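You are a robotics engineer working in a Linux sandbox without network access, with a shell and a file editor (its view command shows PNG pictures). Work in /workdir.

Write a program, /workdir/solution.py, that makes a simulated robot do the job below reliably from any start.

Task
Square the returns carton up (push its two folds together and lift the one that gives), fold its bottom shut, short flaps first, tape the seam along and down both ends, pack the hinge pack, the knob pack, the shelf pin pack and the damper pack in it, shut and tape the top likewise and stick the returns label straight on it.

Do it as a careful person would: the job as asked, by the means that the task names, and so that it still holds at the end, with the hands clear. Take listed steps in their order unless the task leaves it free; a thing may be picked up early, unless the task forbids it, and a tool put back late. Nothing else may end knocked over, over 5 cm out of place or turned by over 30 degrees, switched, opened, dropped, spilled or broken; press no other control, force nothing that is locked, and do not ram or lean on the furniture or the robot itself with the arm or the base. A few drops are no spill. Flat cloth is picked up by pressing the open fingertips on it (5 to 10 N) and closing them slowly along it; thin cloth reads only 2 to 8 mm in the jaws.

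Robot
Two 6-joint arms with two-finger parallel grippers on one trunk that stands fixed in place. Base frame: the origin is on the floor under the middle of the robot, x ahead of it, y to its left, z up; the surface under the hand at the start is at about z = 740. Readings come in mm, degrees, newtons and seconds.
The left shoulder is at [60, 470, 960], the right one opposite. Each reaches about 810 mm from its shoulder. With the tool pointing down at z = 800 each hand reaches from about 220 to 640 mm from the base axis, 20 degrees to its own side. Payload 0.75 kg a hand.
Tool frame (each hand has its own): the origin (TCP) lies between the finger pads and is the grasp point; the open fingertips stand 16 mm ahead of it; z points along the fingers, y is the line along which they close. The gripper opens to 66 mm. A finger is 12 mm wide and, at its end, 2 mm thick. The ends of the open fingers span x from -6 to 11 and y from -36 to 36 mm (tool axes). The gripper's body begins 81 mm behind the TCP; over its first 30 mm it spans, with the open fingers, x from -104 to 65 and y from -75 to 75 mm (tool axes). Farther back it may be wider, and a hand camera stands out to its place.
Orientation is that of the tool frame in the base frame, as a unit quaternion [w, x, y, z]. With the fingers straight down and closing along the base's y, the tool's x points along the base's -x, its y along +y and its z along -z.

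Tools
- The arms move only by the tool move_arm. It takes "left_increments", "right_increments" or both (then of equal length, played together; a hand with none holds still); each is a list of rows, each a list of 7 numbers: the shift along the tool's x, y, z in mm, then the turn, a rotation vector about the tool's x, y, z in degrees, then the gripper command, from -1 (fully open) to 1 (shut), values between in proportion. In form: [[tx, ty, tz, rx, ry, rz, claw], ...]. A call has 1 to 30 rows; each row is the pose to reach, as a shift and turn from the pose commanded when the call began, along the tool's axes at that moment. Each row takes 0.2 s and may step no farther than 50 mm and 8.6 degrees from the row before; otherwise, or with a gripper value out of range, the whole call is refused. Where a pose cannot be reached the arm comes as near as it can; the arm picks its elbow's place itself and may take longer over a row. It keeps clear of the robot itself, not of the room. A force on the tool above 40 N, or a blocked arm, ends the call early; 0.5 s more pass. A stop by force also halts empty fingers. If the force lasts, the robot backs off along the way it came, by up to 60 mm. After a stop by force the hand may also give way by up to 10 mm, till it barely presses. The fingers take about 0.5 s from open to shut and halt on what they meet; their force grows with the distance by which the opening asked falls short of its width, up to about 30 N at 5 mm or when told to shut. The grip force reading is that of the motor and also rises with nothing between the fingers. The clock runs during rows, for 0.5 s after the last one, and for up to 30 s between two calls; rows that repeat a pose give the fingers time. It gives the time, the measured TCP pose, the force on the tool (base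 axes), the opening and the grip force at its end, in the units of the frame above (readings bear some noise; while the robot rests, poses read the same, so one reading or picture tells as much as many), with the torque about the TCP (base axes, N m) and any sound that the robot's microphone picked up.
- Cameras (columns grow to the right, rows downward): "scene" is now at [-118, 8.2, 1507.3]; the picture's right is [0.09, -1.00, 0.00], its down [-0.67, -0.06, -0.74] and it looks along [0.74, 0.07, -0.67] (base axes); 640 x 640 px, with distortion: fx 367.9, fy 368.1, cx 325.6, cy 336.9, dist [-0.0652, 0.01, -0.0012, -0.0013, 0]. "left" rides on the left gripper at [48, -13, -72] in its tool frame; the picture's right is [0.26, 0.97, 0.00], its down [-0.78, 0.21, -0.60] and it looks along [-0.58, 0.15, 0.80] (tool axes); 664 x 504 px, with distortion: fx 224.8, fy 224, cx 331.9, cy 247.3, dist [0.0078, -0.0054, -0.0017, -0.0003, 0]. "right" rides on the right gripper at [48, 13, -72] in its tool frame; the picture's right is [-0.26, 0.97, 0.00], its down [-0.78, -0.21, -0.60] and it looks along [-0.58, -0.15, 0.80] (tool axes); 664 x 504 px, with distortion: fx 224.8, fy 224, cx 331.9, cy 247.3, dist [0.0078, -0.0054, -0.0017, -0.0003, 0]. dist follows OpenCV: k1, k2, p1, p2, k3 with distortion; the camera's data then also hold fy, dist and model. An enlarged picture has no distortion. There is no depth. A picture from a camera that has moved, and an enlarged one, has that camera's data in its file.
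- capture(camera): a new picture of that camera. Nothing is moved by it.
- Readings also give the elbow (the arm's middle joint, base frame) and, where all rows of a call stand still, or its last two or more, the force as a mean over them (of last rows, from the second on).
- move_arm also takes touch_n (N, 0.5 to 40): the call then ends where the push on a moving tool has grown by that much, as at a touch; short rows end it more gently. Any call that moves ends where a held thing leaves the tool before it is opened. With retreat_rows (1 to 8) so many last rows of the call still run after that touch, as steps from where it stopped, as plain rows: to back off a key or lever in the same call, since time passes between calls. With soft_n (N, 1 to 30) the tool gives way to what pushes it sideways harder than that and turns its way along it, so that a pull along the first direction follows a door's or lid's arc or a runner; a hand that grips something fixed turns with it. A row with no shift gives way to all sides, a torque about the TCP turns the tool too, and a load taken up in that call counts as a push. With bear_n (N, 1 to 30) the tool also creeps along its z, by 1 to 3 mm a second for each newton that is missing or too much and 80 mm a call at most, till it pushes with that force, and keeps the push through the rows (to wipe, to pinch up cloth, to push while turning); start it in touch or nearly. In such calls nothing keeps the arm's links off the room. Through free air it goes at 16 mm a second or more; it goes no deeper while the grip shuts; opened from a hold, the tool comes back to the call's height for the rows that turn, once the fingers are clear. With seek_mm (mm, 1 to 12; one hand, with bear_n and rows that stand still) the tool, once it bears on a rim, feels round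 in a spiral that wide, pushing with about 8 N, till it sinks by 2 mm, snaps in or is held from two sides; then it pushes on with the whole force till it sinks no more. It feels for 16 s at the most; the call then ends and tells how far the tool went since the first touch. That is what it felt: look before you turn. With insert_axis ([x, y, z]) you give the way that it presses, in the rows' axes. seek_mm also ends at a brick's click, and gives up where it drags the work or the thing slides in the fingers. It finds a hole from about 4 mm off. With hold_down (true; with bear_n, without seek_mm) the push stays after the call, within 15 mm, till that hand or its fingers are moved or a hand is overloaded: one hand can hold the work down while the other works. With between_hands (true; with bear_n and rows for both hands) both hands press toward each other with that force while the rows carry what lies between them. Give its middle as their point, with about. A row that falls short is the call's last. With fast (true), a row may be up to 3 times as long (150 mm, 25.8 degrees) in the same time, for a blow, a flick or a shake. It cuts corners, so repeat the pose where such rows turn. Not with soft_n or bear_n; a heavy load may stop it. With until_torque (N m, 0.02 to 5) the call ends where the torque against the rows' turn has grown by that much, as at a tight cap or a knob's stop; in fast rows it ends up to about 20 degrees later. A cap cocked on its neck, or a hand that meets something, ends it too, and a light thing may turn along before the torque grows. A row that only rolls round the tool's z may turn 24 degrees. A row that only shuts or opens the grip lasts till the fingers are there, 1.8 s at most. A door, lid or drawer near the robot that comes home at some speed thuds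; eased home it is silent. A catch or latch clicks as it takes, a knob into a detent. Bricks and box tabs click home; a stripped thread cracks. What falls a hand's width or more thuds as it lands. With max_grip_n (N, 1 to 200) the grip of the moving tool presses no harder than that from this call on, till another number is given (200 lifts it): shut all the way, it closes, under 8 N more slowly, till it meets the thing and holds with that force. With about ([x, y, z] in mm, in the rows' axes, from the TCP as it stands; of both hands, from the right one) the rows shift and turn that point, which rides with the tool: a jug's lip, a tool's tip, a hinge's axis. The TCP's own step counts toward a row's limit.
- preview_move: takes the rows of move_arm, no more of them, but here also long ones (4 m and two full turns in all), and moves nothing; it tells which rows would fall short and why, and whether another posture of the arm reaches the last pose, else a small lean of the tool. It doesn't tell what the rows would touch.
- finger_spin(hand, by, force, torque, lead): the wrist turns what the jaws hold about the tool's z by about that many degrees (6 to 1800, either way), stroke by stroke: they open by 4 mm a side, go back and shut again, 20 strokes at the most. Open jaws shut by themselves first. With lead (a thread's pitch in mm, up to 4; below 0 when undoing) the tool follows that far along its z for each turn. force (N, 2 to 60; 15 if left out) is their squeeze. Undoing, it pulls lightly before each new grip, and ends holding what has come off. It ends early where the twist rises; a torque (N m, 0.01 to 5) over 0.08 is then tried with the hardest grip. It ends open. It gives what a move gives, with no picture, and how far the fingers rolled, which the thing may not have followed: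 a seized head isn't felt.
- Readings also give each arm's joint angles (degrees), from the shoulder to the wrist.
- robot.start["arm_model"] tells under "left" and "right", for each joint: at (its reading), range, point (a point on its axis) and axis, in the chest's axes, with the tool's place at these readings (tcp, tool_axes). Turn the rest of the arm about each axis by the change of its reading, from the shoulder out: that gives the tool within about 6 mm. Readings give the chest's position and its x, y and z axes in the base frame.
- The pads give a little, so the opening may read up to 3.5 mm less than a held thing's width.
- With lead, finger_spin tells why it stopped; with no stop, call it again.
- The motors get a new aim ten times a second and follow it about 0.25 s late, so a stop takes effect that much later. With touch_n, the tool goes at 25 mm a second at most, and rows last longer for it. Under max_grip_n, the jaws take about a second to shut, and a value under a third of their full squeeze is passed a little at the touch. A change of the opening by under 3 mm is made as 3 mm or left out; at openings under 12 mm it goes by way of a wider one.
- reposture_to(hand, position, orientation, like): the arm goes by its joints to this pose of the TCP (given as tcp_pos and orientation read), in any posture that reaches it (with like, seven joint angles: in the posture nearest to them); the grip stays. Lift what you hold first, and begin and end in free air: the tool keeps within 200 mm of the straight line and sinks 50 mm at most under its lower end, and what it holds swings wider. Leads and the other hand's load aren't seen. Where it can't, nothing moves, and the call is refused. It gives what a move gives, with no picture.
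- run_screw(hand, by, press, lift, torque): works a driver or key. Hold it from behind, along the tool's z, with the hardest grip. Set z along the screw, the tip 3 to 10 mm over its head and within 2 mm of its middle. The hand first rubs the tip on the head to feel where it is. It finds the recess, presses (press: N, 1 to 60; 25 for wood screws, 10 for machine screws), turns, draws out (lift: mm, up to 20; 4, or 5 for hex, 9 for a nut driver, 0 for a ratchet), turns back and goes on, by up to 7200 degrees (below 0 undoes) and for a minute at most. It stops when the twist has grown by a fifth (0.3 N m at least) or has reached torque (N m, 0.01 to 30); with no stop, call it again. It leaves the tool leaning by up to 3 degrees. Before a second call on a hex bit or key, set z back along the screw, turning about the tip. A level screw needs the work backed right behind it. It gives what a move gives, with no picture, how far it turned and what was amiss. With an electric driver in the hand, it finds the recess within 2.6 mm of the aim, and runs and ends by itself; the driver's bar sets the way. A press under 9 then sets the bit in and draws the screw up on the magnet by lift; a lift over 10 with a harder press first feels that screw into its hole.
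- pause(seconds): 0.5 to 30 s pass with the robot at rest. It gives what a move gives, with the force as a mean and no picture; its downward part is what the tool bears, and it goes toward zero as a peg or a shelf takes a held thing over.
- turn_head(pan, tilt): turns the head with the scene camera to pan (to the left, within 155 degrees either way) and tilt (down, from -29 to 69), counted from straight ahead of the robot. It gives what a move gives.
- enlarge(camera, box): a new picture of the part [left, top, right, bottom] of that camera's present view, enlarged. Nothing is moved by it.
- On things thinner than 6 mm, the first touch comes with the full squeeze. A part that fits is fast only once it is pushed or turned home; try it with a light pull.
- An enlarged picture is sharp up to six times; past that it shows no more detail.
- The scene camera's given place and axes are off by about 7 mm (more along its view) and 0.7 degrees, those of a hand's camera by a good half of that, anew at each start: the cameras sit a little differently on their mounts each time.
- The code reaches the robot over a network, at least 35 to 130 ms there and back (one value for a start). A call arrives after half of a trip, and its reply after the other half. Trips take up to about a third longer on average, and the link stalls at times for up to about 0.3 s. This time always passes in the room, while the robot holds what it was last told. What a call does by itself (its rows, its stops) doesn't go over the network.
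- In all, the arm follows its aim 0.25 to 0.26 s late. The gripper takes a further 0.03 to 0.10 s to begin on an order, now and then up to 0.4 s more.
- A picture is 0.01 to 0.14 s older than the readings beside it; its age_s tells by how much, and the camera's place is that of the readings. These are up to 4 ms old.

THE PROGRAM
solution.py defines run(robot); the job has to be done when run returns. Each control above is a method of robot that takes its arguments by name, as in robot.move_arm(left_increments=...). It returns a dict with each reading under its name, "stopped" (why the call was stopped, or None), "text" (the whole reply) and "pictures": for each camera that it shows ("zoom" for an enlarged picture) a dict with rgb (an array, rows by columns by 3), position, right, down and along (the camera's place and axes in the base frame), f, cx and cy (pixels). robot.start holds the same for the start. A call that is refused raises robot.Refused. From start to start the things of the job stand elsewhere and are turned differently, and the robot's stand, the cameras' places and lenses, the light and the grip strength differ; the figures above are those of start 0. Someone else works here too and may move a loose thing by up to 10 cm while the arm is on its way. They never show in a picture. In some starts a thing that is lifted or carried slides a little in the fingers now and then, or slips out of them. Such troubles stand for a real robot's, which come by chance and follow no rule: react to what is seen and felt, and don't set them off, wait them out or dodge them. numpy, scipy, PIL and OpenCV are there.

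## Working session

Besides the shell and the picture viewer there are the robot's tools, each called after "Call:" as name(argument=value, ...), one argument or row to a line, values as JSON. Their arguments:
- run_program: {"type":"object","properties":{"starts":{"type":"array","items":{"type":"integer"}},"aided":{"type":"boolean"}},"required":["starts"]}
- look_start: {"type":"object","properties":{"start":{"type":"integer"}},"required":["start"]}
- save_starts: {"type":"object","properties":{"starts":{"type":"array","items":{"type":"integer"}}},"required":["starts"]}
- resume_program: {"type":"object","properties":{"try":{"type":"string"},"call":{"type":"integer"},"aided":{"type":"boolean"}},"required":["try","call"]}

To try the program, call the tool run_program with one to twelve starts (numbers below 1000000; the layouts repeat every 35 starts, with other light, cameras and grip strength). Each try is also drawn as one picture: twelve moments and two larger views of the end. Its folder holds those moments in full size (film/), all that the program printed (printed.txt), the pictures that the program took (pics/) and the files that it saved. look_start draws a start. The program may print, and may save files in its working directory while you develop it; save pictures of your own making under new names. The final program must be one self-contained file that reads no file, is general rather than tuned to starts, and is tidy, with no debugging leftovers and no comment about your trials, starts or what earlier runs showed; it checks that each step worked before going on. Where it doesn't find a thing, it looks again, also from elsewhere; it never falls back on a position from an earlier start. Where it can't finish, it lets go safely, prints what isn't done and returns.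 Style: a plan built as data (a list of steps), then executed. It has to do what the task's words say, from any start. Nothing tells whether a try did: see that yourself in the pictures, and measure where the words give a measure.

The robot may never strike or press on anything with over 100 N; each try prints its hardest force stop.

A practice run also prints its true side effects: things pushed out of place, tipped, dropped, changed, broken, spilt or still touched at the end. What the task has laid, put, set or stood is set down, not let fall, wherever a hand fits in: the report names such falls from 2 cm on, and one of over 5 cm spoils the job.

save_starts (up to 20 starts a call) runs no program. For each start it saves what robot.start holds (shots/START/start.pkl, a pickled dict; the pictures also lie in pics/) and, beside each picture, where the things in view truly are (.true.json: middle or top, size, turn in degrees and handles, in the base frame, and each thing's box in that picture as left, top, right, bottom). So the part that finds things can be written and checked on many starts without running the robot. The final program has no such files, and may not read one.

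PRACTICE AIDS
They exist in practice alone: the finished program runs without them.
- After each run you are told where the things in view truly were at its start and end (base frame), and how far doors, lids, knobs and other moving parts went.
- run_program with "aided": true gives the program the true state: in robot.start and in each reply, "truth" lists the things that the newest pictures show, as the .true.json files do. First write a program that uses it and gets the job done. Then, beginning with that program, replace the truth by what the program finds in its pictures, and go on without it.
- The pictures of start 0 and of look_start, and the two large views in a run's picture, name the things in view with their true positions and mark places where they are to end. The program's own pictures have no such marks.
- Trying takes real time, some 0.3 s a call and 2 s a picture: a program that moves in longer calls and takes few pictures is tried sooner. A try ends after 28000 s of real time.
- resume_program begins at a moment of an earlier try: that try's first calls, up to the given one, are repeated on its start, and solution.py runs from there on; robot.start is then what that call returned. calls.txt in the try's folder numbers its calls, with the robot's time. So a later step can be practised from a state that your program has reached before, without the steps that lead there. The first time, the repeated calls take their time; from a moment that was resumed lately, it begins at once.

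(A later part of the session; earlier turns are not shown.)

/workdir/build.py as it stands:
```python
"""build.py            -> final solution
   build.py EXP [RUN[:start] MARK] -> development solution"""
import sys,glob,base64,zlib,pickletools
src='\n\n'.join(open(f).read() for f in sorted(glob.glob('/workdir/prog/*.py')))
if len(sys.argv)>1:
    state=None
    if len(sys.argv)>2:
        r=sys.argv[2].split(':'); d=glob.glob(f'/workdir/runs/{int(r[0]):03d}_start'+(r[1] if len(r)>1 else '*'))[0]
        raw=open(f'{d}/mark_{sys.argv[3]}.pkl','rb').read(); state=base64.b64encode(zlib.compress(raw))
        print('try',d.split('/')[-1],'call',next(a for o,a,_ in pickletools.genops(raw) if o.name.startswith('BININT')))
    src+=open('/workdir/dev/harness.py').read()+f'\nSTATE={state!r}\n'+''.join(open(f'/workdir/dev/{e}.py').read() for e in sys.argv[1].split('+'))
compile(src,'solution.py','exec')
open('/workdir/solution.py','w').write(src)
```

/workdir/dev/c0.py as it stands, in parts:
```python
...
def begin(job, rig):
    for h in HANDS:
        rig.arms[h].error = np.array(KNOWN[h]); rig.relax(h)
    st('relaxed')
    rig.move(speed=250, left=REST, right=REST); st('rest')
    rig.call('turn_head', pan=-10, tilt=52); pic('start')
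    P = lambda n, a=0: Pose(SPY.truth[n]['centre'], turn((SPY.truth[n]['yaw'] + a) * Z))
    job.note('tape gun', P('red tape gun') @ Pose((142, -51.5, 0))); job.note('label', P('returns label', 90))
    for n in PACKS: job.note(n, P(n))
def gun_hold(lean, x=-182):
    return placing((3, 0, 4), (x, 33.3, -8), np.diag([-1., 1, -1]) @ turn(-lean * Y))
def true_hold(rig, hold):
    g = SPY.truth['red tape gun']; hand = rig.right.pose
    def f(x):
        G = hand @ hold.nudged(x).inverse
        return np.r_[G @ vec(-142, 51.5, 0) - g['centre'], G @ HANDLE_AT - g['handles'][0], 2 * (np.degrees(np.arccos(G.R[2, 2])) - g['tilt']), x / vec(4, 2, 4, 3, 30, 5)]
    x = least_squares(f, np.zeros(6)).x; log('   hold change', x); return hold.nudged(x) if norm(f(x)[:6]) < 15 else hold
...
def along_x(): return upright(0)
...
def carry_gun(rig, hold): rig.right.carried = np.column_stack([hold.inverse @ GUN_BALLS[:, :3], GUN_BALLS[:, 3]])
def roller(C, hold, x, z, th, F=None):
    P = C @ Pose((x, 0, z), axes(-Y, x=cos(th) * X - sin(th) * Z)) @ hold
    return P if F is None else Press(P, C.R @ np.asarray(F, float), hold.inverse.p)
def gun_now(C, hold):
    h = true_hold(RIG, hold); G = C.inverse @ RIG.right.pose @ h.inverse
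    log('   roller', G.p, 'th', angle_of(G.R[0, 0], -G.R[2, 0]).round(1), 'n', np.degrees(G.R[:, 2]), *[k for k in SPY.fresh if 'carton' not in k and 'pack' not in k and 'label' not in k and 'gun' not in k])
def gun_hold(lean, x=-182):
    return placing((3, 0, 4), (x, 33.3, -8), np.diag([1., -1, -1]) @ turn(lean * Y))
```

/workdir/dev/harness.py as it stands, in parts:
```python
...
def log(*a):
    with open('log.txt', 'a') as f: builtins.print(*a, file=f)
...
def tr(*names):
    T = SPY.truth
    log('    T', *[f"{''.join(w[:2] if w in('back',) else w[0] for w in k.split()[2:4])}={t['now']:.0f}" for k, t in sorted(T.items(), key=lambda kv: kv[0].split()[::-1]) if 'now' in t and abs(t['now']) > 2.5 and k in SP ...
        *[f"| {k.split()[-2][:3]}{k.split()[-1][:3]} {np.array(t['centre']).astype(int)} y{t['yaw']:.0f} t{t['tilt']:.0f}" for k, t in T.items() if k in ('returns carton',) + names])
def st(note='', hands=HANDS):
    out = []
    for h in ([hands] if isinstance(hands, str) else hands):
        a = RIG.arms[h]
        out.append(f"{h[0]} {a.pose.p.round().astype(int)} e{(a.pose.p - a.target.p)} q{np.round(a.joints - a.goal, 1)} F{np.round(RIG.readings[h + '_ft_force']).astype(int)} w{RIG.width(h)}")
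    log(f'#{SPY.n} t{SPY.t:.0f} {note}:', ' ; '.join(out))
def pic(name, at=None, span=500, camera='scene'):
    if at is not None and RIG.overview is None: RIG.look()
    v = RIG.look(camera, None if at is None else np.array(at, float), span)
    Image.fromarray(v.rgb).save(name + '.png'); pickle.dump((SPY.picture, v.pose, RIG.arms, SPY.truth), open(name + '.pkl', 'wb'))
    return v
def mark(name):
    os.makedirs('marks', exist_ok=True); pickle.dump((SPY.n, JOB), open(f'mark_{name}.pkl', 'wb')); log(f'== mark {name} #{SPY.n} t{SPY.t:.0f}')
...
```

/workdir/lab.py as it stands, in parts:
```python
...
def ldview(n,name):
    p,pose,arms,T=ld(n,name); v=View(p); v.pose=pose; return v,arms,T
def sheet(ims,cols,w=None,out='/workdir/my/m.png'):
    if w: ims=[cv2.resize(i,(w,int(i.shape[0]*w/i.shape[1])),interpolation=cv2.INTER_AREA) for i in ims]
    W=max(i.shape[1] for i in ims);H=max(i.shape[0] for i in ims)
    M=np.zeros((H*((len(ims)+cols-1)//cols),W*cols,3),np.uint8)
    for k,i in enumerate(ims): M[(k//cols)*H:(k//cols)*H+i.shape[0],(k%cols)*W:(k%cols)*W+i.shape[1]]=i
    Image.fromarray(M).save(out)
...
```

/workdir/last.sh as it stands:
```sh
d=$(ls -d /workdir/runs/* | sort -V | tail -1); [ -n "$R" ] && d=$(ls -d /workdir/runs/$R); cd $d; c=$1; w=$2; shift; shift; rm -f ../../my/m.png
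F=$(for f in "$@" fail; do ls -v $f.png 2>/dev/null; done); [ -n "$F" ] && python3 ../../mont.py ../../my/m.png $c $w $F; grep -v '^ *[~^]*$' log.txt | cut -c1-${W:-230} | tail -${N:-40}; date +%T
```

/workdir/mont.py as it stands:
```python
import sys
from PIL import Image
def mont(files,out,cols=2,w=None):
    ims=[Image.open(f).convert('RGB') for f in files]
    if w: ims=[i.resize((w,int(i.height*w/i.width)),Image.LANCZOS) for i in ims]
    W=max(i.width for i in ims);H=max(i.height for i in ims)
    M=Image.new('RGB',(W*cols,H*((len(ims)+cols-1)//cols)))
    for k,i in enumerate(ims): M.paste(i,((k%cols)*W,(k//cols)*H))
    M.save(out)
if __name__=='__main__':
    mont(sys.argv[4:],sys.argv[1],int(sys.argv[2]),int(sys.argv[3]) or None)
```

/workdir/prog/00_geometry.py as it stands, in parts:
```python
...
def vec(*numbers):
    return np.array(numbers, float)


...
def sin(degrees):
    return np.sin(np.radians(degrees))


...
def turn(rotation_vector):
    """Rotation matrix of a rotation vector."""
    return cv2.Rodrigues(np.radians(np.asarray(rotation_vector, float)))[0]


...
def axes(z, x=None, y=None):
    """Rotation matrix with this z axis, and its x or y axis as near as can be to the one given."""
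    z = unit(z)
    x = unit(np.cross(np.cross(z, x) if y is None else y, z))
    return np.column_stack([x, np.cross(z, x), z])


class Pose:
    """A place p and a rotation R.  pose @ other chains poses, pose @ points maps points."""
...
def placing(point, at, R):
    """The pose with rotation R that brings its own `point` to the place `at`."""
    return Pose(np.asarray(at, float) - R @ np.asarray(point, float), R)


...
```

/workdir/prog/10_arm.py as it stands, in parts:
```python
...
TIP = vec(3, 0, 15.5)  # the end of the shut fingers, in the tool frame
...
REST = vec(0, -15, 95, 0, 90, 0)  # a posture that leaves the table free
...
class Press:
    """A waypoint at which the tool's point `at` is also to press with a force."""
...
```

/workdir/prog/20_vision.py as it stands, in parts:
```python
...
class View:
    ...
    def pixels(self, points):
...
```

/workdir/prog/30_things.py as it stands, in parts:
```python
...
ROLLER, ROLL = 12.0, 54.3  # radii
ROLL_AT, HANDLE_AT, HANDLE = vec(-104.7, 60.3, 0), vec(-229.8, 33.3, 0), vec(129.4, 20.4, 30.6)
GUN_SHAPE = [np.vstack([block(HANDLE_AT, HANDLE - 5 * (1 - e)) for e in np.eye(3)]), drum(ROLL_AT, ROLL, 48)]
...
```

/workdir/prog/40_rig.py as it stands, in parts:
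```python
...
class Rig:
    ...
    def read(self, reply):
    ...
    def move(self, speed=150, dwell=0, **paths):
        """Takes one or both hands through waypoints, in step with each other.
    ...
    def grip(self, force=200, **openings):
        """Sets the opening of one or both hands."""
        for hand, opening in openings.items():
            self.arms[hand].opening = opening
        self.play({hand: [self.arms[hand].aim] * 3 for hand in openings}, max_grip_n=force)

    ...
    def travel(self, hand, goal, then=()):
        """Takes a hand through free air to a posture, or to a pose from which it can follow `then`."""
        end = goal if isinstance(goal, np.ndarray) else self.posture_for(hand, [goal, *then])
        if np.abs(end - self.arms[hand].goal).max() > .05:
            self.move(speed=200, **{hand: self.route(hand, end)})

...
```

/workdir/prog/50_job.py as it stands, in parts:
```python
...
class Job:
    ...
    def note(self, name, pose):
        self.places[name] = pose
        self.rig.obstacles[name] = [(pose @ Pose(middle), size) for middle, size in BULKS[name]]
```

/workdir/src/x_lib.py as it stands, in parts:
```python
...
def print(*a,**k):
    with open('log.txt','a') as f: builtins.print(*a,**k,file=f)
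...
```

Call:
resume_program(
  try="041_start0",
  call=139,
  aided=true,
)

```text
start 0: the program ran to its end; ended at 345 s after 25 calls; force stops 0; side effects: returns carton back bottom is still touched; returns gun is still touched; picture: runs/042_start0/film.png
truly, at the start (base frame, mm): returns carton middle [450.0, -65.0, 742.0], turned -90.0 degrees; hinge pack middle [348.0, 120.0, 759.0], turned -171.0 degrees; returns carton inside top [405.0, -65.0, 828.0], turned -90.0 degrees; knob pack middle [331.0, 227.0, 758.0], turned 142.0 degrees; shelf pin pack middle [495.0, 147.0, 755.0], turned -100.0 degrees; damper pack middle [528.0, 309.0, 756.0], turned 36.0 degrees; returns label middle [595.0, 180.0, 815.0], turned -90.0 degrees; returns carton front bottom flap middle [356.0, -65.0, 742.0], turned to 0.0 degrees (shut 90.0, open 0.0); returns carton left bottom flap middle [360.0, -30.0, 749.0], turned to 0.0 degrees (shut 90.0, open 0.0); returns carton back bottom flap middle [356.0, -235.0, 752.0], turned to 0.0 degrees (shut 90.0, open 0.0); label feeder middle [621.0, 180.0, 777.0], turned -90.0 degrees; returns carton left wall middle [450.0, -30.0, 749.0], turned to 2.0 degrees (shut 90.0, open 0.0); returns carton back wall middle [450.0, -235.0, 752.0], turned to 178.0 degrees (shut 90.0, open 0.0); returns carton left top flap middle [540.0, -30.0, 749.0], turned to 0.0 degrees (shut 90.0, open 0.0); returns carton front top flap middle [544.0, -65.0, 742.0], turned to 0.0 degrees (shut 90.0, open 0.0); returns carton back top flap middle [544.0, -235.0, 752.0], turned to 0.0 degrees (shut 90.0, open 0.0)
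truly, at the end (base frame, mm): returns carton middle [325.0, -219.0, 876.0], turned -35.0 degrees; hinge pack middle [349.0, 114.0, 759.0], turned -175.0 degrees; returns carton inside top [375.0, -148.0, 921.0], turned -35.0 degrees; knob pack middle [331.0, 227.0, 758.0], turned 142.0 degrees; shelf pin pack middle [495.0, 147.0, 755.0], turned -100.0 degrees; damper pack middle [528.0, 309.0, 756.0], turned 36.0 degrees; returns label middle [595.0, 180.0, 815.0], turned -90.0 degrees; returns carton back bottom flap middle [405.0, -116.0, 927.0], turned to 90.3 degrees (shut 90.0, open 0.0); returns carton back wall middle [430.0, -80.0, 876.0], turned to 92.3 degrees (shut 90.0, open 0.0); red tape gun middle [248.0, -52.0, 1067.0], turned -44.0 degrees; returns carton right bottom flap middle [443.0, -193.0, 921.0], turned to 92.5 degrees (shut 90.0, open 0.0); returns carton left bottom flap middle [312.0, -106.0, 922.0], turned to 91.8 degrees (shut 90.0, open 0.0); returns carton front bottom flap middle [350.0, -183.0, 927.0], turned to 90.3 degrees (shut 90.0, open 0.0); returns carton right wall middle [478.0, -219.0, 876.0], turned to 87.7 degrees (shut 90.0, open 0.0); returns carton left wall middle [278.0, -80.0, 876.0], turned to 87.7 degrees (shut 90.0, open 0.0); returns carton left top flap middle [278.0, -79.0, 786.0], turned to -0.2 degrees (shut 90.0, open 0.0)
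truly, parts that move: returns carton front bottom flap turns from 90 (shut) to 0 (open) degrees: 0 at the start, 0 to 90.3 on the way, 90.3 at the end; returns carton left bottom flap turns from 90 (shut) to 0 (open) degrees: 0 at the start, 0 to 91.8 on the way, 91.8 at the end; returns carton back bottom flap turns from 90 (shut) to 0 (open) degrees: 0 at the start, 0 to 90.4 on the way, 90.3 at the end; returns carton left wall turns from 90 (shut) to 0 (open) degrees: 2 at the start, 2 to 87.7 on the way, 87.7 at the end; returns carton back wall turns from 90 (shut) to 0 (open) degrees: 178 at the start, 92.3 to 178 on the way, 92.3 at the end; returns carton left top flap turns from 90 (shut) to 0 (open) degrees: 0 at the start, -0.2 to 0 on the way, -0.2 at the end; returns carton front top flap turns from 90 (shut) to 0 (open) degrees: 0 at the start, -0.3 to 4.7 on the way, -0.3 at the end; returns carton back top flap turns from 90 (shut) to 0 (open) degrees: 0 at the start, -2.6 to 0 on the way, -2.6 at the end
```

```bash
cd /workdir && N=70 ./last.sh 4 400 'b?' 'r?' | grep -v 'hold change'
```

```text
#142 t308 b0: r [ 425 -172 1133] e[-1.9 -1.6  0.5] q[-0.1 -0.2 -0.   0.2  0.7  0.1] F[4 2 5] w21.8
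    T bab=90 fb=90 lb=92 rb=92 lw=88 | retcar [ 330 -212  876] y-35 t90
   roller [29.3 -4.8 66.9] th 86.0 n [ -0.1 -57.3   1. ]
#146 t319 side: l [421 -90 941] e[-6.6  0.7  1.3] q[ 0.2 -0.5  0.6  0.3  1.   0.2] F[-5  8 23] w0.0
#147 move_arm: heard: rip, rip, rip
#147 t324 b1: r [ 288  -75 1125] e[-7.7  4.8 -1.9] q[ 1.   0.   0.2  0.2 -0.3 -0.2] F[-1 -4  1] w21.8
    T bab=90 fb=90 lb=92 rb=92 lw=88 | retcar [ 326 -218  876] y-35 t90
   roller [-70.    0.6  64.4] th 65.1 n [ -0.5 -57.3   0.1]
#149 move_arm: heard: rip, rip
#149 t328 b2: r [ 201  -15 1104] e[-9.7  5.2 -3.4] q[ 1.1  0.5 -0.3  0.5 -0.2 -0.6] F[ 0 -7 -2] w21.8
    T bab=90 fb=90 lb=92 rb=92 lw=88 | retcar [ 326 -218  876] y-35 t90
   roller [-130.    -0.6   62.6] th 50.1 n [ -0.2 -57.3   0. ]
== mark corner #150 t328
#151 move_arm: heard: rip
#151 t332 b3: r [ 185    5 1064] e[21.  -7.   1.7] q[-2.3  0.   0.5 -1.2  0.8 -2.3] F[ 1 -5  0] w21.8
    T bab=90 fb=90 lb=92 rb=92 lw=88 | retcar [ 326 -218  876] y-35 t90
   roller [-107.2   -0.1   61.8] th 31.4 n [ -2.9 -57.2   0. ]
#153 move_arm: heard: rip
#153 t334 b4: r [ 185    8 1021] e[21.  -3.8 10.3] q[-2.  -0.2  0.2 -2.9  1.1 -8.8] F[-1  3  9] w24.5
    T bab=90 fb=90 lb=92 rb=92 lw=88 | retcar [ 325 -218  876] y-35 t90
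   roller [-83.1 -13.9  62.2] th 16.7 n [ -1.3 -55.8  12.8]
== mark down #154 t334
#156 t337 b5: r [ 205  -10 1051] e[20.6 -7.3 18.2] q[-1.9 -1.1 -0.1 -2.6  1.5 -7.6] F[-1  7  7] w25.2
    T bab=90 fb=90 lb=92 rb=92 lw=88 | retcar [ 325 -219  876] y-35 t90
   roller [-74.7 -19.8  63.7] th 27.1 n [  0.7 -55.6  13.8]
#158 t339 b6: r [ 229  -27 1072] e[20.8 -8.3 22.4] q[-1.7 -1.5 -0.3 -3.5  1.4 -7.3] F[-1  6 10] w25.8
    T bab=90 fb=90 lb=92 rb=92 lw=88 | retcar [ 325 -219  876] y-35 t90
   roller [-63.  -23.2  64.9] th 35.4 n [  2.8 -55.3  14.7]
#160 t341 b7: r [ 254  -47 1086] e[ 20.4 -10.4  25. ] q[-1.6 -1.8 -0.6 -3.6  1.4 -7.7] F[-2  4 13] w27.2
    T bab=90 fb=90 lb=92 rb=92 lw=88 | retcar [ 325 -219  876] y-35 t90
   roller [-49.  -34.9  65.9] th 42.5 n [  4.4 -54.4  17.6]
#162 t344 b8: r [ 213  -15 1080] e[11.5 -0.6 19.1] q[ -0.6  -0.8  -0.8  -3.3   0.5 -10.3] F[ 2 -5 10] w27.5
    T bab=90 fb=90 lb=92 rb=92 bat=-3 lw=88 | retcar [ 325 -219  876] y-35 t90
   roller [-93.6 -30.7  66.1] th 39.8 n [  6.2 -53.5  19.5]
== mark off #164 t344
04:21:35
```

View /workdir/my/m.png

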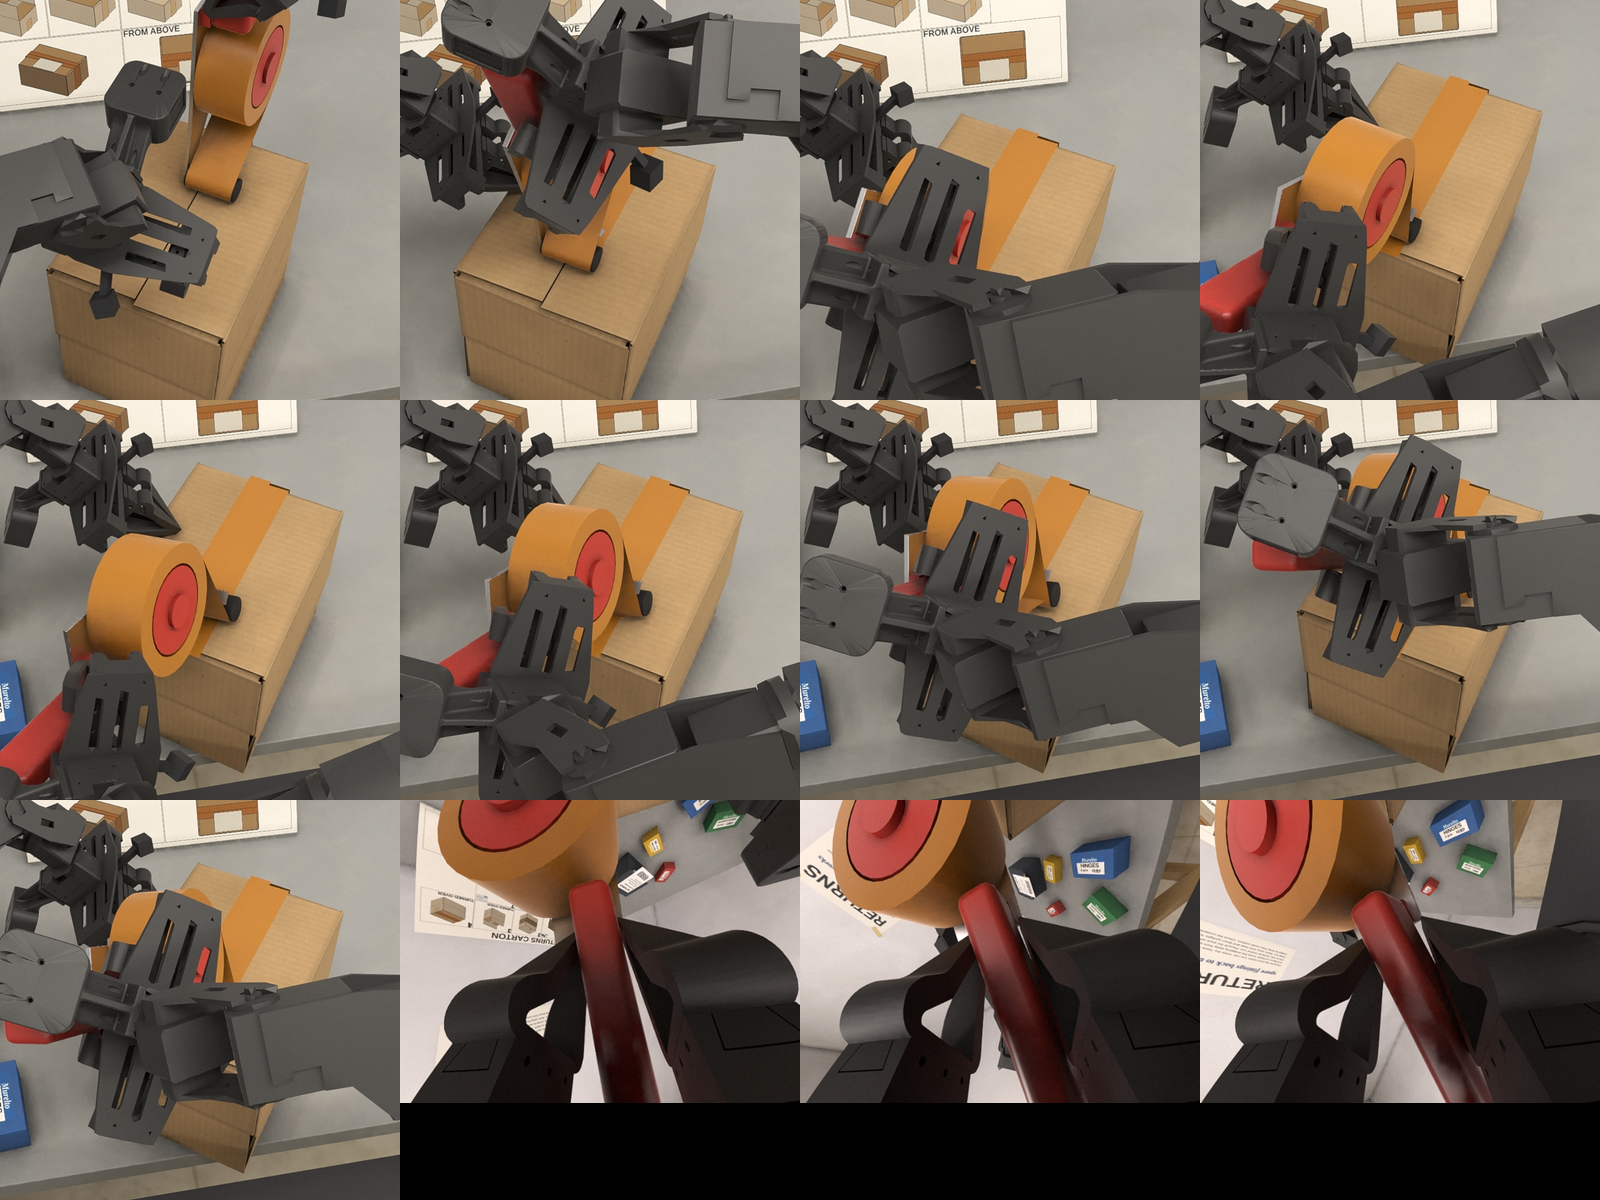

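```bash
cd /workdir && cat > /tmp/g.py <<'EOF'
exec(open('/workdir/lab.py').read())
ims=[]
for run,name in ((40,'b5'),(9,'a0')):
    v,arms,T=ldview(run,name); g=T['red tape gun']; print(g)
    G=Pose(g['centre'],turn(g['yaw']*Z))@Pose((142,-51.5,0))
    # rectify on the plane z=+24 of the gun
    xs,ys=np.meshgrid(np.arange(-310,30,.25),np.arange(125,-30,-.25))
    P=G@np.stack([xs,ys,0*xs+24],-1); px=v.pixels(P).astype(np.float32)
    im=cv2.remap(v.rgb,px[...,0],px[...,1],cv2.INTER_CUBIC)
    for x in range(-300,30,20): cv2.line(im,(int((x+310)*4),0),(int((x+310)*4),620),(0,255,0) if x%100 else (0,0,255),1)
    for y in range(-20,125,20): cv2.line(im,(0,int((125-y)*4)),(1360,int((125-y)*4)),(0,255,0) if y%100 else (0,0,255),1)
    ims.append(im); break
v=ldview(41,'b3')[0]; ims.append(np.hstack([cv2.resize(ldview(r,n)[0].rgb[a:a+220,b:b+220],(440,440),interpolation=cv2.INTER_CUBIC) for r,n,a,b in ((41,'b3',130,250),(42,'b3',220,250),(40,'b5',40,50))]))
sheet(ims,1)
EOF
python3 /tmp/g.py
```

```text
{'name': 'red tape gun', 'centre': [474.0, -527.0, 769.0], 'size': [307.0, 125.0, 58.0], 'yaw': 10.0, 'tilt': 0, 'foot_top_z': [740.0, 798.0], 'handles': [[385.0, -561.0, 769.0]]}
```

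View /workdir/my/m.png

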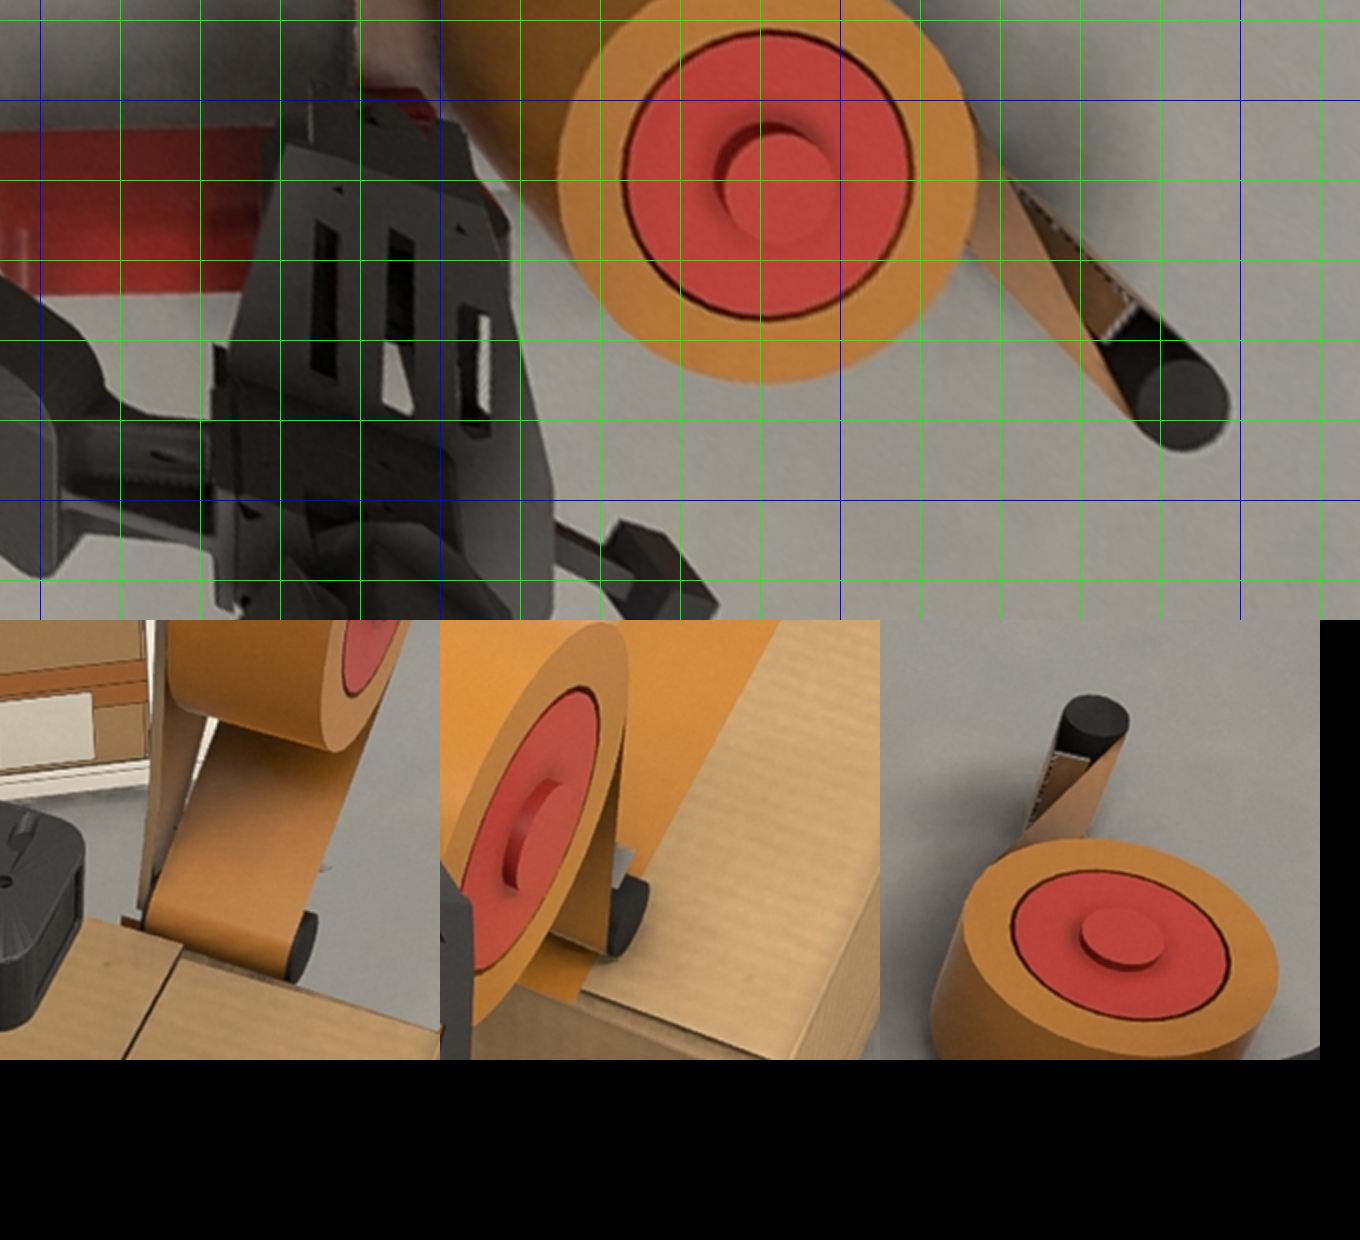

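```bash
cd /workdir && sed -i 's/ROLL_AT, HANDLE_AT, HANDLE = vec(-104.7, 60.3, 0), vec(-229.8, 33.3, 0)/ROLL_AT, HANDLE_AT, HANDLE = vec(-105, 58.3, 0), vec(-230, 31.5, 0)/' prog/30_things.py && sed -i "s/G @ vec(-142, 51.5, 0) - g\['centre'\], G @ HANDLE_AT - g/G @ vec(-141.5, 50, 0) - g['centre'], G @ vec(-235, 32, 0) - g/; s/(x, 33.3, -8)/(x, 31.5, -8)/; s/Pose((142, -51.5, 0))/Pose((141.5, -50, 0))/" dev/c0.py
cat > dev/t4.py <<'EOF'
def experiment(job, rig):
    pic('s'); C = along_x(); hold = true_hold(rig, gun_hold(48)); hold = true_hold(rig, hold); carry_gun(rig, hold); job.hold = hold
    R = lambda *a: roller(C, hold, *a)
    def show(k, x=None):
        st(k, 'right'); tr(); gun_now(C, hold)
        if x is not None: pic(k, C @ vec(x, 0, 50), 380)
    rig.move(right=R(165, -2, 92)); rig.move(speed=50, right=R(135.6, -2, 92, -5 * X)); show('b0')
    rig.move(speed=40, right=[R(135.6, 50, 92, -5 * X), R(120, 66, 88, -2 * Z)]); show('b1')
    rig.move(speed=40, right=[R(100, 66.1, 86, -7 * Z), R(30, 66.1, 86, -7 * Z)]); show('b2', 50)
    side = C @ placing(TIP, (10, 66, 54.1), axes(-vec(-.5, .87, 1.05), x=Z))
    rig.move(speed=60, left=[rig.left.target, rig.left.target + 50 * Z - 20 * C.R[:, 0]]); tr()
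    rig.grip(left=0); rig.travel('left', side + 50 * Z, [side]); rig.move(speed=60, left=Press(side, -16 * Z)); st('side', 'left'); tr()
    rig.move(speed=50, right=[R(-60, 66.1, 62, -6 * Z), R(-112, 66.1, 42, -5 * Z)]); show('b3'); mark('corner')
    rig.move(speed=30, right=[R(-140, 66.1, 38, -5 * Z), R(-138, 40, 36), R(-135.6, 34, 35, 5 * X)]); show('b4', -80)
    rig.move(speed=40, right=R(-135.6, -20, 35, 6 * X)); show('b5', -80); mark('down')
    for k, th in enumerate((45, 53, 62)):
        rig.move(speed=40, right=R(-123.6 - max(12, 29 * sin(th - 24.4)), -20, th, 6 * X)); show(f'b{6 + k}', -80)
    rig.move(speed=40, right=R(-180, -20, 62)); show('b9', -80); mark('off')
    rig.move(speed=60, right=R(-180, -20, 62) - 100 * C.R[:, 1] + 30 * Z); show('c0', -80)
EOF
python3 build.py c0+t4 40 gun; python3 dry.py
```

```text
try 040_start0 call 125
```

Call:
resume_program(
  try="040_start0",
  call=125,
  aided=true,
)

```text
start 0: the program ran to its end; ended at 339 s after 26 calls; force stops 0; side effects: returns carton back bottom is still touched; returns gun is still touched; picture: runs/043_start0/film.png
truly, at the start (base frame, mm): returns carton middle [450.0, -65.0, 742.0], turned -90.0 degrees; hinge pack middle [348.0, 120.0, 759.0], turned -171.0 degrees; returns carton inside top [405.0, -65.0, 828.0], turned -90.0 degrees; knob pack middle [331.0, 227.0, 758.0], turned 142.0 degrees; shelf pin pack middle [495.0, 147.0, 755.0], turned -100.0 degrees; damper pack middle [528.0, 309.0, 756.0], turned 36.0 degrees; returns label middle [595.0, 180.0, 815.0], turned -90.0 degrees; returns carton front bottom flap middle [356.0, -65.0, 742.0], turned to 0.0 degrees (shut 90.0, open 0.0); returns carton left bottom flap middle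 [360.0, -30.0, 749.0], turned to 0.0 degrees (shut 90.0, open 0.0); returns carton back bottom flap middle [356.0, -235.0, 752.0], turned to 0.0 degrees (shut 90.0, open 0.0); label feeder middle [621.0, 180.0, 777.0], turned -90.0 degrees; returns carton left wall middle [450.0, -30.0, 749.0], turned to 2.0 degrees (shut 90.0, open 0.0); returns carton back wall middle [450.0, -235.0, 752.0], turned to 178.0 degrees (shut 90.0, open 0.0); returns carton left top flap middle [540.0, -30.0, 749.0], turned to 0.0 degrees (shut 90.0, open 0.0); returns carton front top flap middle [544.0, -65.0, 742.0], turned to 0.0 degrees (shut 90.0, open 0.0); returns carton back top flap middle [544.0, -235.0, 752.0], turned to 0.0 degrees (shut 90.0, open 0.0)
truly, at the end (base frame, mm): returns carton middle [328.0, -227.0, 876.0], turned -34.0 degrees; hinge pack middle [349.0, 114.0, 759.0], turned -175.0 degrees; returns carton inside top [376.0, -155.0, 921.0], turned -34.0 degrees; knob pack middle [331.0, 227.0, 758.0], turned 142.0 degrees; shelf pin pack middle [495.0, 147.0, 755.0], turned -100.0 degrees; damper pack middle [528.0, 309.0, 756.0], turned 36.0 degrees; returns label middle [595.0, 180.0, 815.0], turned -90.0 degrees; returns carton back bottom flap middle [406.0, -122.0, 927.0], turned to 90.3 degrees (shut 90.0, open 0.0); returns carton back wall middle [430.0, -86.0, 876.0], turned to 92.3 degrees (shut 90.0, open 0.0); red tape gun middle [154.0, -117.0, 1033.0], turned -36.0 degrees; returns carton right bottom flap middle [445.0, -199.0, 921.0], turned to 92.5 degrees (shut 90.0, open 0.0); returns carton left bottom flap middle [312.0, -114.0, 921.0], turned to 91.8 degrees (shut 90.0, open 0.0); returns carton front bottom flap middle [352.0,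 -191.0, 926.0], turned to 90.3 degrees (shut 90.0, open 0.0); returns carton right wall middle [480.0, -225.0, 876.0], turned to 87.7 degrees (shut 90.0, open 0.0); returns carton back top flap middle [432.0, -83.0, 783.0], turned to -5.5 degrees (shut 90.0, open 0.0); returns carton left wall middle [277.0, -89.0, 876.0], turned to 87.7 degrees (shut 90.0, open 0.0)
truly, parts that move: returns carton front bottom flap turns from 90 (shut) to 0 (open) degrees: 0 at the start, 0 to 90.3 on the way, 90.3 at the end; returns carton left bottom flap turns from 90 (shut) to 0 (open) degrees: 0 at the start, 0 to 91.8 on the way, 91.8 at the end; returns carton back bottom flap turns from 90 (shut) to 0 (open) degrees: 0 at the start, 0 to 90.3 on the way, 90.3 at the end; returns carton left wall turns from 90 (shut) to 0 (open) degrees: 2 at the start, 2 to 87.7 on the way, 87.7 at the end; returns carton back wall turns from 90 (shut) to 0 (open) degrees: 178 at the start, 92.3 to 178 on the way, 92.3 at the end; returns carton left top flap turns from 90 (shut) to 0 (open) degrees: 0 at the start, -0.2 to 0 on the way, -0.2 at the end; returns carton front top flap turns from 90 (shut) to 0 (open) degrees: 0 at the start, 0 to 4.7 on the way, 4.7 at the end; returns carton back top flap turns from 90 (shut) to 0 (open) degrees: 0 at the start, -5.5 to 0 on the way, -5.5 at the end
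```

```bash
cd /workdir && N=70 ./last.sh 4 400 'b?' 'c?' | grep -v 'hold change'
```

```text
#128 t293 b0: r [ 525 -240 1063] e[-3.5  1.6 -1. ] q[ 0.2 -0.1  0.2  0.1  0.6 -0.9] F[12  0 -2] w21.8
    T bab=90 fb=90 lb=92 rb=92 lw=88 | retcar [ 330 -222  876] y-34 t90
   roller [134.8  -1.1  -3.6] th 91.1 n [  0.2 -57.3   0.1]
#129 t296 b1: r [ 506 -228 1131] e[ 1.6 -2.7 -3. ] q[-0.3  0.2  0.1 -0.2  0.1 -0.2] F[10  3  0] w21.8
    T bab=90 fb=90 lb=92 rb=92 ft=5 lw=88 | retcar [ 330 -222  876] y-34 t90
   roller [125.5  -0.9  62.3] th 87.2 n [ -1.1 -57.3   0.1]
#130 move_arm: heard: rip, rip
#130 t299 b2: r [ 427 -174 1133] e[ 1.7 -4.4 -2. ] q[-0.6 -0.2  0.5  0.1 -0.  -0.5] F[5 2 6] w21.8
    T bab=90 fb=90 lb=92 rb=92 ft=5 lw=88 | retcar [ 330 -222  876] y-34 t90
   roller [37.4 -2.1 64.1] th 84.8 n [ -1.2 -57.3   0.1]
#132 move_arm: heard: rip
    T bab=90 fb=90 lb=92 rb=92 lw=88 | retcar [ 331 -221  876] y-34 t90
#135 t312 side: l [423 -91 940] e[-4.5 -0.4  0.9] q[ 0.1 -0.3  0.4  0.7  0.5 -0.1] F[ 1  0 26] w0.0
    T bab=90 fb=90 lb=92 rb=92 bat=-5 lw=88 | retcar [ 327 -226  876] y-34 t90
#136 move_arm: heard: rip, rip
#137 move_arm: heard: rip, rip
#137 t320 b3: r [ 195   -8 1089] e[ 0.4  1.5 -3.5] q[-0.2  0.5 -0.3  0.4 -0.  -0.5] F[ 2 -6 -3] w21.8
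    T bab=90 fb=90 lb=92 rb=92 bat=-6 lw=88 | retcar [ 327 -226  876] y-34 t90
   roller [-111.3    1.    64.1] th 41.2 n [ -0.7 -57.3   0. ]
== mark corner #137 t320
#138 move_arm: heard: rip
#138 t324 b4: r [ 164   12 1043] e[ 2.5 -2.  -1.9] q[-0.2  0.1  0.6 -0.4  0.2  1.2] F[-2 -1 -3] w21.8
    T bab=90 fb=90 lb=92 rb=92 bat=-6 lw=88 | retcar [ 327 -227  876] y-34 t90
   roller [-136.7    1.8   27.8] th 36.3 n [ -1.6 -57.2  -2. ]
#140 move_arm: heard: rip
#140 t327 b5: r [165  11 992] e[ 3.4 -2.3  0.9] q[-0.3 -0.2  0.4 -0.5  0.3  1.2] F[-5  4  0] w21.8
    T bab=90 fb=90 lb=92 rb=92 lw=88 | retcar [ 327 -227  876] y-34 t90
   roller [-135.9    2.3  -23.2] th 36.3 n [ -1.6 -57.2  -2. ]
== mark down #141 t327
#142 t329 b6: r [ 187   -4 1013] e[ 5.  -3.3  0.5] q[-0.4  0.1  0.1 -0.3  0.8  0.7] F[-5 10 -5] w22.1
    T bab=90 fb=90 lb=92 rb=92 lw=88 | retcar [ 327 -227  876] y-34 t90
   roller [-138.2   -0.2  -24.5] th 47.7 n [ -2.4 -57.2  -1. ]
#144 t331 b7: r [ 200  -14 1031] e[ 0.2 -1.5  4.2] q[ 0.2 -0.3  0.  -0.7  0.7  1.4] F[-7 11 -1] w22.1
    T bab=90 fb=90 lb=92 rb=92 lw=88 | retcar [ 327 -227  876] y-34 t90
   roller [-146.     3.6  -20.4] th 55.8 n [ -1.8 -57.2  -2. ]
#146 t333 b8: r [ 216  -25 1047] e[-2.8  1.5  8.3] q[ 0.6 -0.6 -0.3 -0.8  0.1  1.2] F[-6 11  2] w22.1
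    T bab=90 fb=90 lb=92 rb=92 lw=88 | retcar [ 328 -227  876] y-34 t90
   roller [-156.7    1.3  -14.8] th 65.3 n [ -3.3 -57.2  -1. ]
#148 t336 b9: r [ 187   -4 1038] e[-0.4  0.2 -1.2] q[ 0.   0.3 -0.3  0.3  0.4  0.3] F[ 0 -7 -6] w22.1
    T bab=90 fb=90 lb=92 rb=92 lw=88 | retcar [ 328 -227  876] y-34 t90
   roller [-191.4   -1.4  -24.6] th 65.0 n [ -2.8 -57.2   0. ]
== mark off #149 t336
#150 move_arm: heard: snap
#150 t339 c0: r [ 130  -87 1069] e[ 0.  -0.5 -0.3] q[ 0.  -0.   0.1 -0.   0.1  0.9] F[-1  7 -4] w22.1
    T bab=90 fb=90 lb=92 rb=92 lw=88 | retcar [ 328 -227  876] y-34 t90
   roller [-191.9  -98.8    7.2] th 65.3 n [ -3.2 -57.2  -1. ]
04:32:20
```

View /workdir/my/m.png

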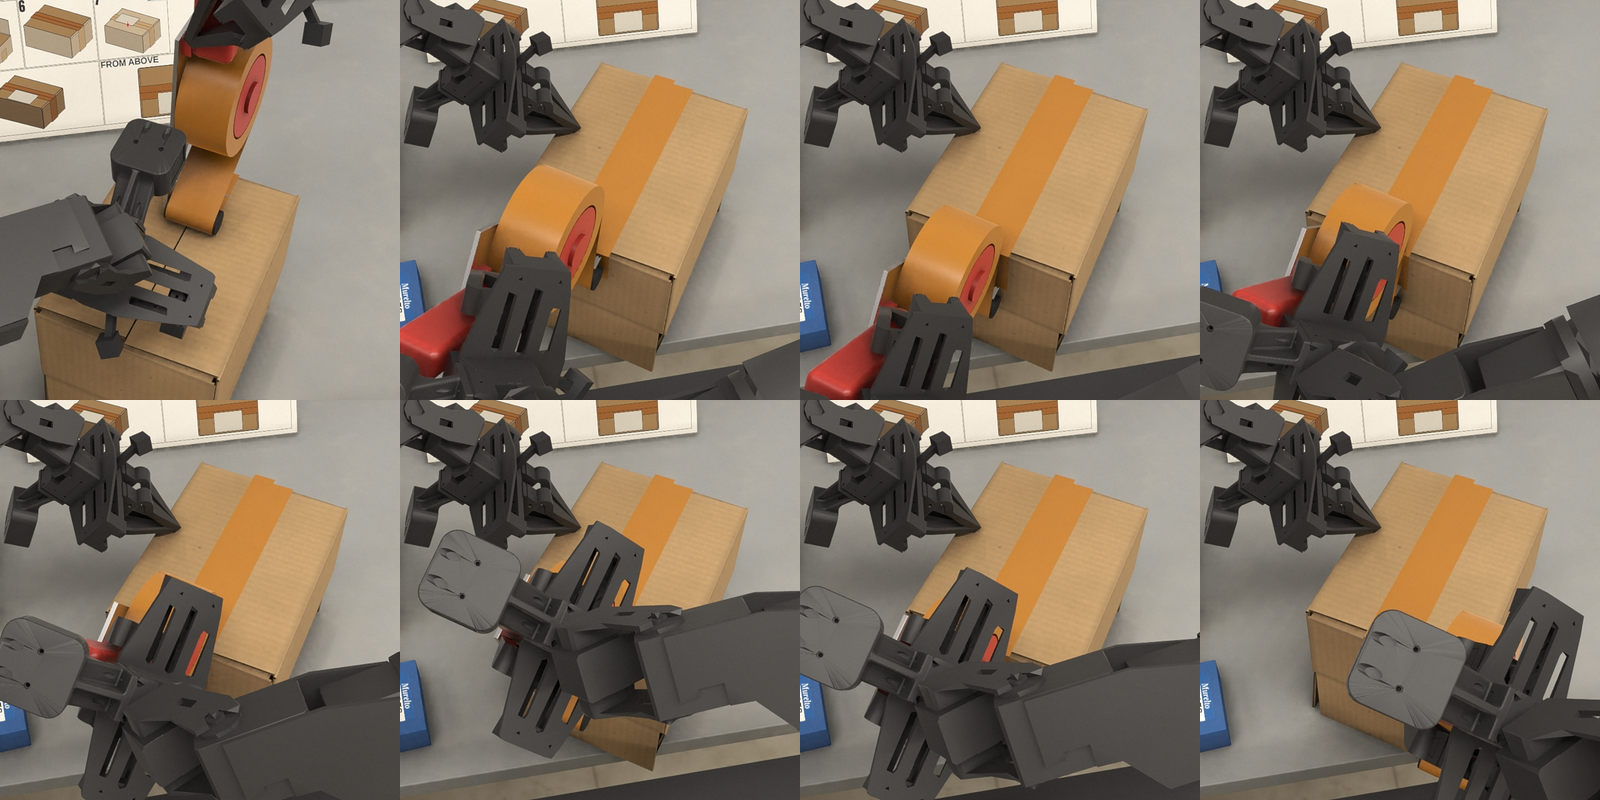

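```bash
cd /workdir && cat > dev/t5.py <<'EOF'
def experiment(job, rig):
    pic('s'); C = along_x(); hold = job.hold
    R = lambda *a: roller(C, hold, *a); side = -C.R[:, 1]
    def see(k): rig.move(right=R(-180, 10, 62) + 190 * side); pic(k, C @ vec(-120, 0, 0), 260); rig.move(right=R(-170, 30, 35))
    for k in range(1, 6):
        rig.move(speed=60, right=R(-180, -20, 62) + 20 * k * side + 6 * k * Z); log('side', 20 * k)
    see('b0')
    def strip(y, z):
        nonlocal C
        C0 = C; C = C + y * C.R[:, 1]
        rig.move(speed=50, right=[R(-160, 40, 35), R(-135.6, 40, 35, 6 * X), R(-135.6, z, 35, 6 * X)]); log('strip', y); return C0
    C0 = strip(50, 0)
    for x in range(-150, -260, -20): rig.move(speed=50, right=R(x, 0, 35)); log('straight', x)
    C = C0; see('b1')
    C0 = strip(-50, 0)
    for th in (46, 50, 54, 58): rig.move(speed=40, right=R(-123.6 - max(12, 29 * sin(th - 24.4)), 0, th, 6 * X)); log('tilt', th); gun_now(C, hold)
    for z in (-10, -20, -35): rig.move(speed=40, right=R(-145, z, 54, 3 * X)); log('down', z); gun_now(C, hold)
    for x in range(-170, -260, -20): rig.move(speed=50, right=R(x, -35, 54)); log('straight', x)
    C = C0; see('b2')
    rig.obstacles['carton'] = [(C @ Pose((0, 0, -40)), (250, 180, 196))]
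    gun = job.places['tape gun']; p = gun @ hold
    rig.travel('right', p + 100 * Z, [p]); pic('b3'); mark('back')
    p2 = gun @ gun_hold(35)
    rig.move(speed=50, right=[p2 + 45 * Z, p2]); st('down', 'right'); pic('b4', gun @ HANDLE_AT, 400); rig.right.load = None; rig.right.carried = np.zeros((0, 4)); rig.grip(right=44); rig.move(right=p2 + 90 * Z); job.note('tape gun', gun); tr('red tape gun')
    rig.travel('right', C @ Pose((215, -40, 60), axes((-.2, .3, -1), x=X))); pic('b5', camera='right')
    rig.move(left=[rig.left.target, rig.left.target + 60 * Z]); rig.travel('left', REST); rig.travel('right', REST); pic('b6'); mark('taped')
EOF
python3 build.py c0+t5 43 off; python3 dry.py
```

```text
try 043_start0 call 149
    !! #186 right wrist singular [  6.  -5. 117. -69.   2. -97.]
    !! #188 right near table: -40
    !! #192 right wrist singular [ -16.   10.  124.  -84.   -3. -102.]
```

Call:
resume_program(
  try="043_start0",
  call=149,
  aided=true,
)

```text
start 0: the program ran to its end; ended at 363 s after 20 calls; force stops 1, the hardest at 40 N; side effects: returns carton back bottom is still touched; returns gun is still touched; picture: runs/044_start0/film.png
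truly, at the start (base frame, mm): returns carton middle [450.0, -65.0, 742.0], turned -90.0 degrees; hinge pack middle [348.0, 120.0, 759.0], turned -171.0 degrees; returns carton inside top [405.0, -65.0, 828.0], turned -90.0 degrees; knob pack middle [331.0, 227.0, 758.0], turned 142.0 degrees; shelf pin pack middle [495.0, 147.0, 755.0], turned -100.0 degrees; damper pack middle [528.0, 309.0, 756.0], turned 36.0 degrees; returns label middle [595.0, 180.0, 815.0], turned -90.0 degrees; returns carton front bottom flap middle [356.0, -65.0, 742.0], turned to 0.0 degrees (shut 90.0, open 0.0); returns carton left bottom flap middle [360.0, -30.0, 749.0], turned to 0.0 degrees (shut 90.0, open 0.0); returns carton back bottom flap middle [356.0, -235.0, 752.0], turned to 0.0 degrees (shut 90.0, open 0.0); label feeder middle [621.0, 180.0, 777.0], turned -90.0 degrees; returns carton left wall middle [450.0, -30.0, 749.0], turned to 2.0 degrees (shut 90.0, open 0.0); returns carton back wall middle [450.0, -235.0, 752.0], turned to 178.0 degrees (shut 90.0, open 0.0); returns carton left top flap middle [540.0, -30.0, 749.0], turned to 0.0 degrees (shut 90.0, open 0.0); returns carton front top flap middle [544.0, -65.0, 742.0], turned to 0.0 degrees (shut 90.0, open 0.0); returns carton back top flap middle [544.0, -235.0, 752.0], turned to 0.0 degrees (shut 90.0, open 0.0)
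truly, at the end (base frame, mm): returns carton middle [331.0, -227.0, 876.0], turned -33.0 degrees; hinge pack middle [349.0, 114.0, 759.0], turned -175.0 degrees; returns carton inside top [378.0, -154.0, 921.0], turned -33.0 degrees; knob pack middle [331.0, 227.0, 758.0], turned 142.0 degrees; shelf pin pack middle [495.0, 147.0, 755.0], turned -100.0 degrees; damper pack middle [528.0, 309.0, 756.0], turned 36.0 degrees; returns label middle [595.0, 180.0, 815.0], turned -90.0 degrees; returns carton back bottom flap middle [408.0, -121.0, 927.0], turned to 90.3 degrees (shut 90.0, open 0.0); returns carton back wall middle [431.0, -85.0, 876.0], turned to 92.3 degrees (shut 90.0, open 0.0); red tape gun middle [128.0, 54.0, 938.0], turned -38.0 degrees; returns carton right bottom flap middle [448.0, -198.0, 921.0], turned to 92.5 degrees (shut 90.0, open 0.0); returns carton left bottom flap middle [314.0, -114.0, 922.0], turned to 91.8 degrees (shut 90.0, open 0.0); returns carton front bottom flap middle [355.0, -191.0, 927.0], turned to 90.2 degrees (shut 90.0, open 0.0); returns carton right wall middle [483.0, -222.0, 876.0], turned to 87.7 degrees (shut 90.0, open 0.0); returns carton left wall middle [279.0, -90.0, 876.0], turned to 87.7 degrees (shut 90.0, open 0.0); returns carton back top flap middle [432.0, -84.0, 783.0], turned to -2.1 degrees (shut 90.0, open 0.0)
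truly, parts that move: returns carton front bottom flap turns from 90 (shut) to 0 (open) degrees: 0 at the start, 0 to 90.3 on the way, 90.2 at the end; returns carton left bottom flap turns from 90 (shut) to 0 (open) degrees: 0 at the start, 0 to 91.8 on the way, 91.8 at the end; returns carton back bottom flap turns from 90 (shut) to 0 (open) degrees: 0 at the start, 0 to 90.3 on the way, 90.3 at the end; returns carton left wall turns from 90 (shut) to 0 (open) degrees: 2 at the start, 2 to 87.7 on the way, 87.7 at the end; returns carton back wall turns from 90 (shut) to 0 (open) degrees: 178 at the start, 92.3 to 178 on the way, 92.3 at the end; returns carton left top flap turns from 90 (shut) to 0 (open) degrees: 0 at the start, -0.2 to 0 on the way, -0.2 at the end; returns carton front top flap turns from 90 (shut) to 0 (open) degrees: 0 at the start, 0 to 4.7 on the way, 4.7 at the end; returns carton back top flap turns from 90 (shut) to 0 (open) degrees: 0 at the start, -5.5 to 0 on the way, -2.1 at the end
```

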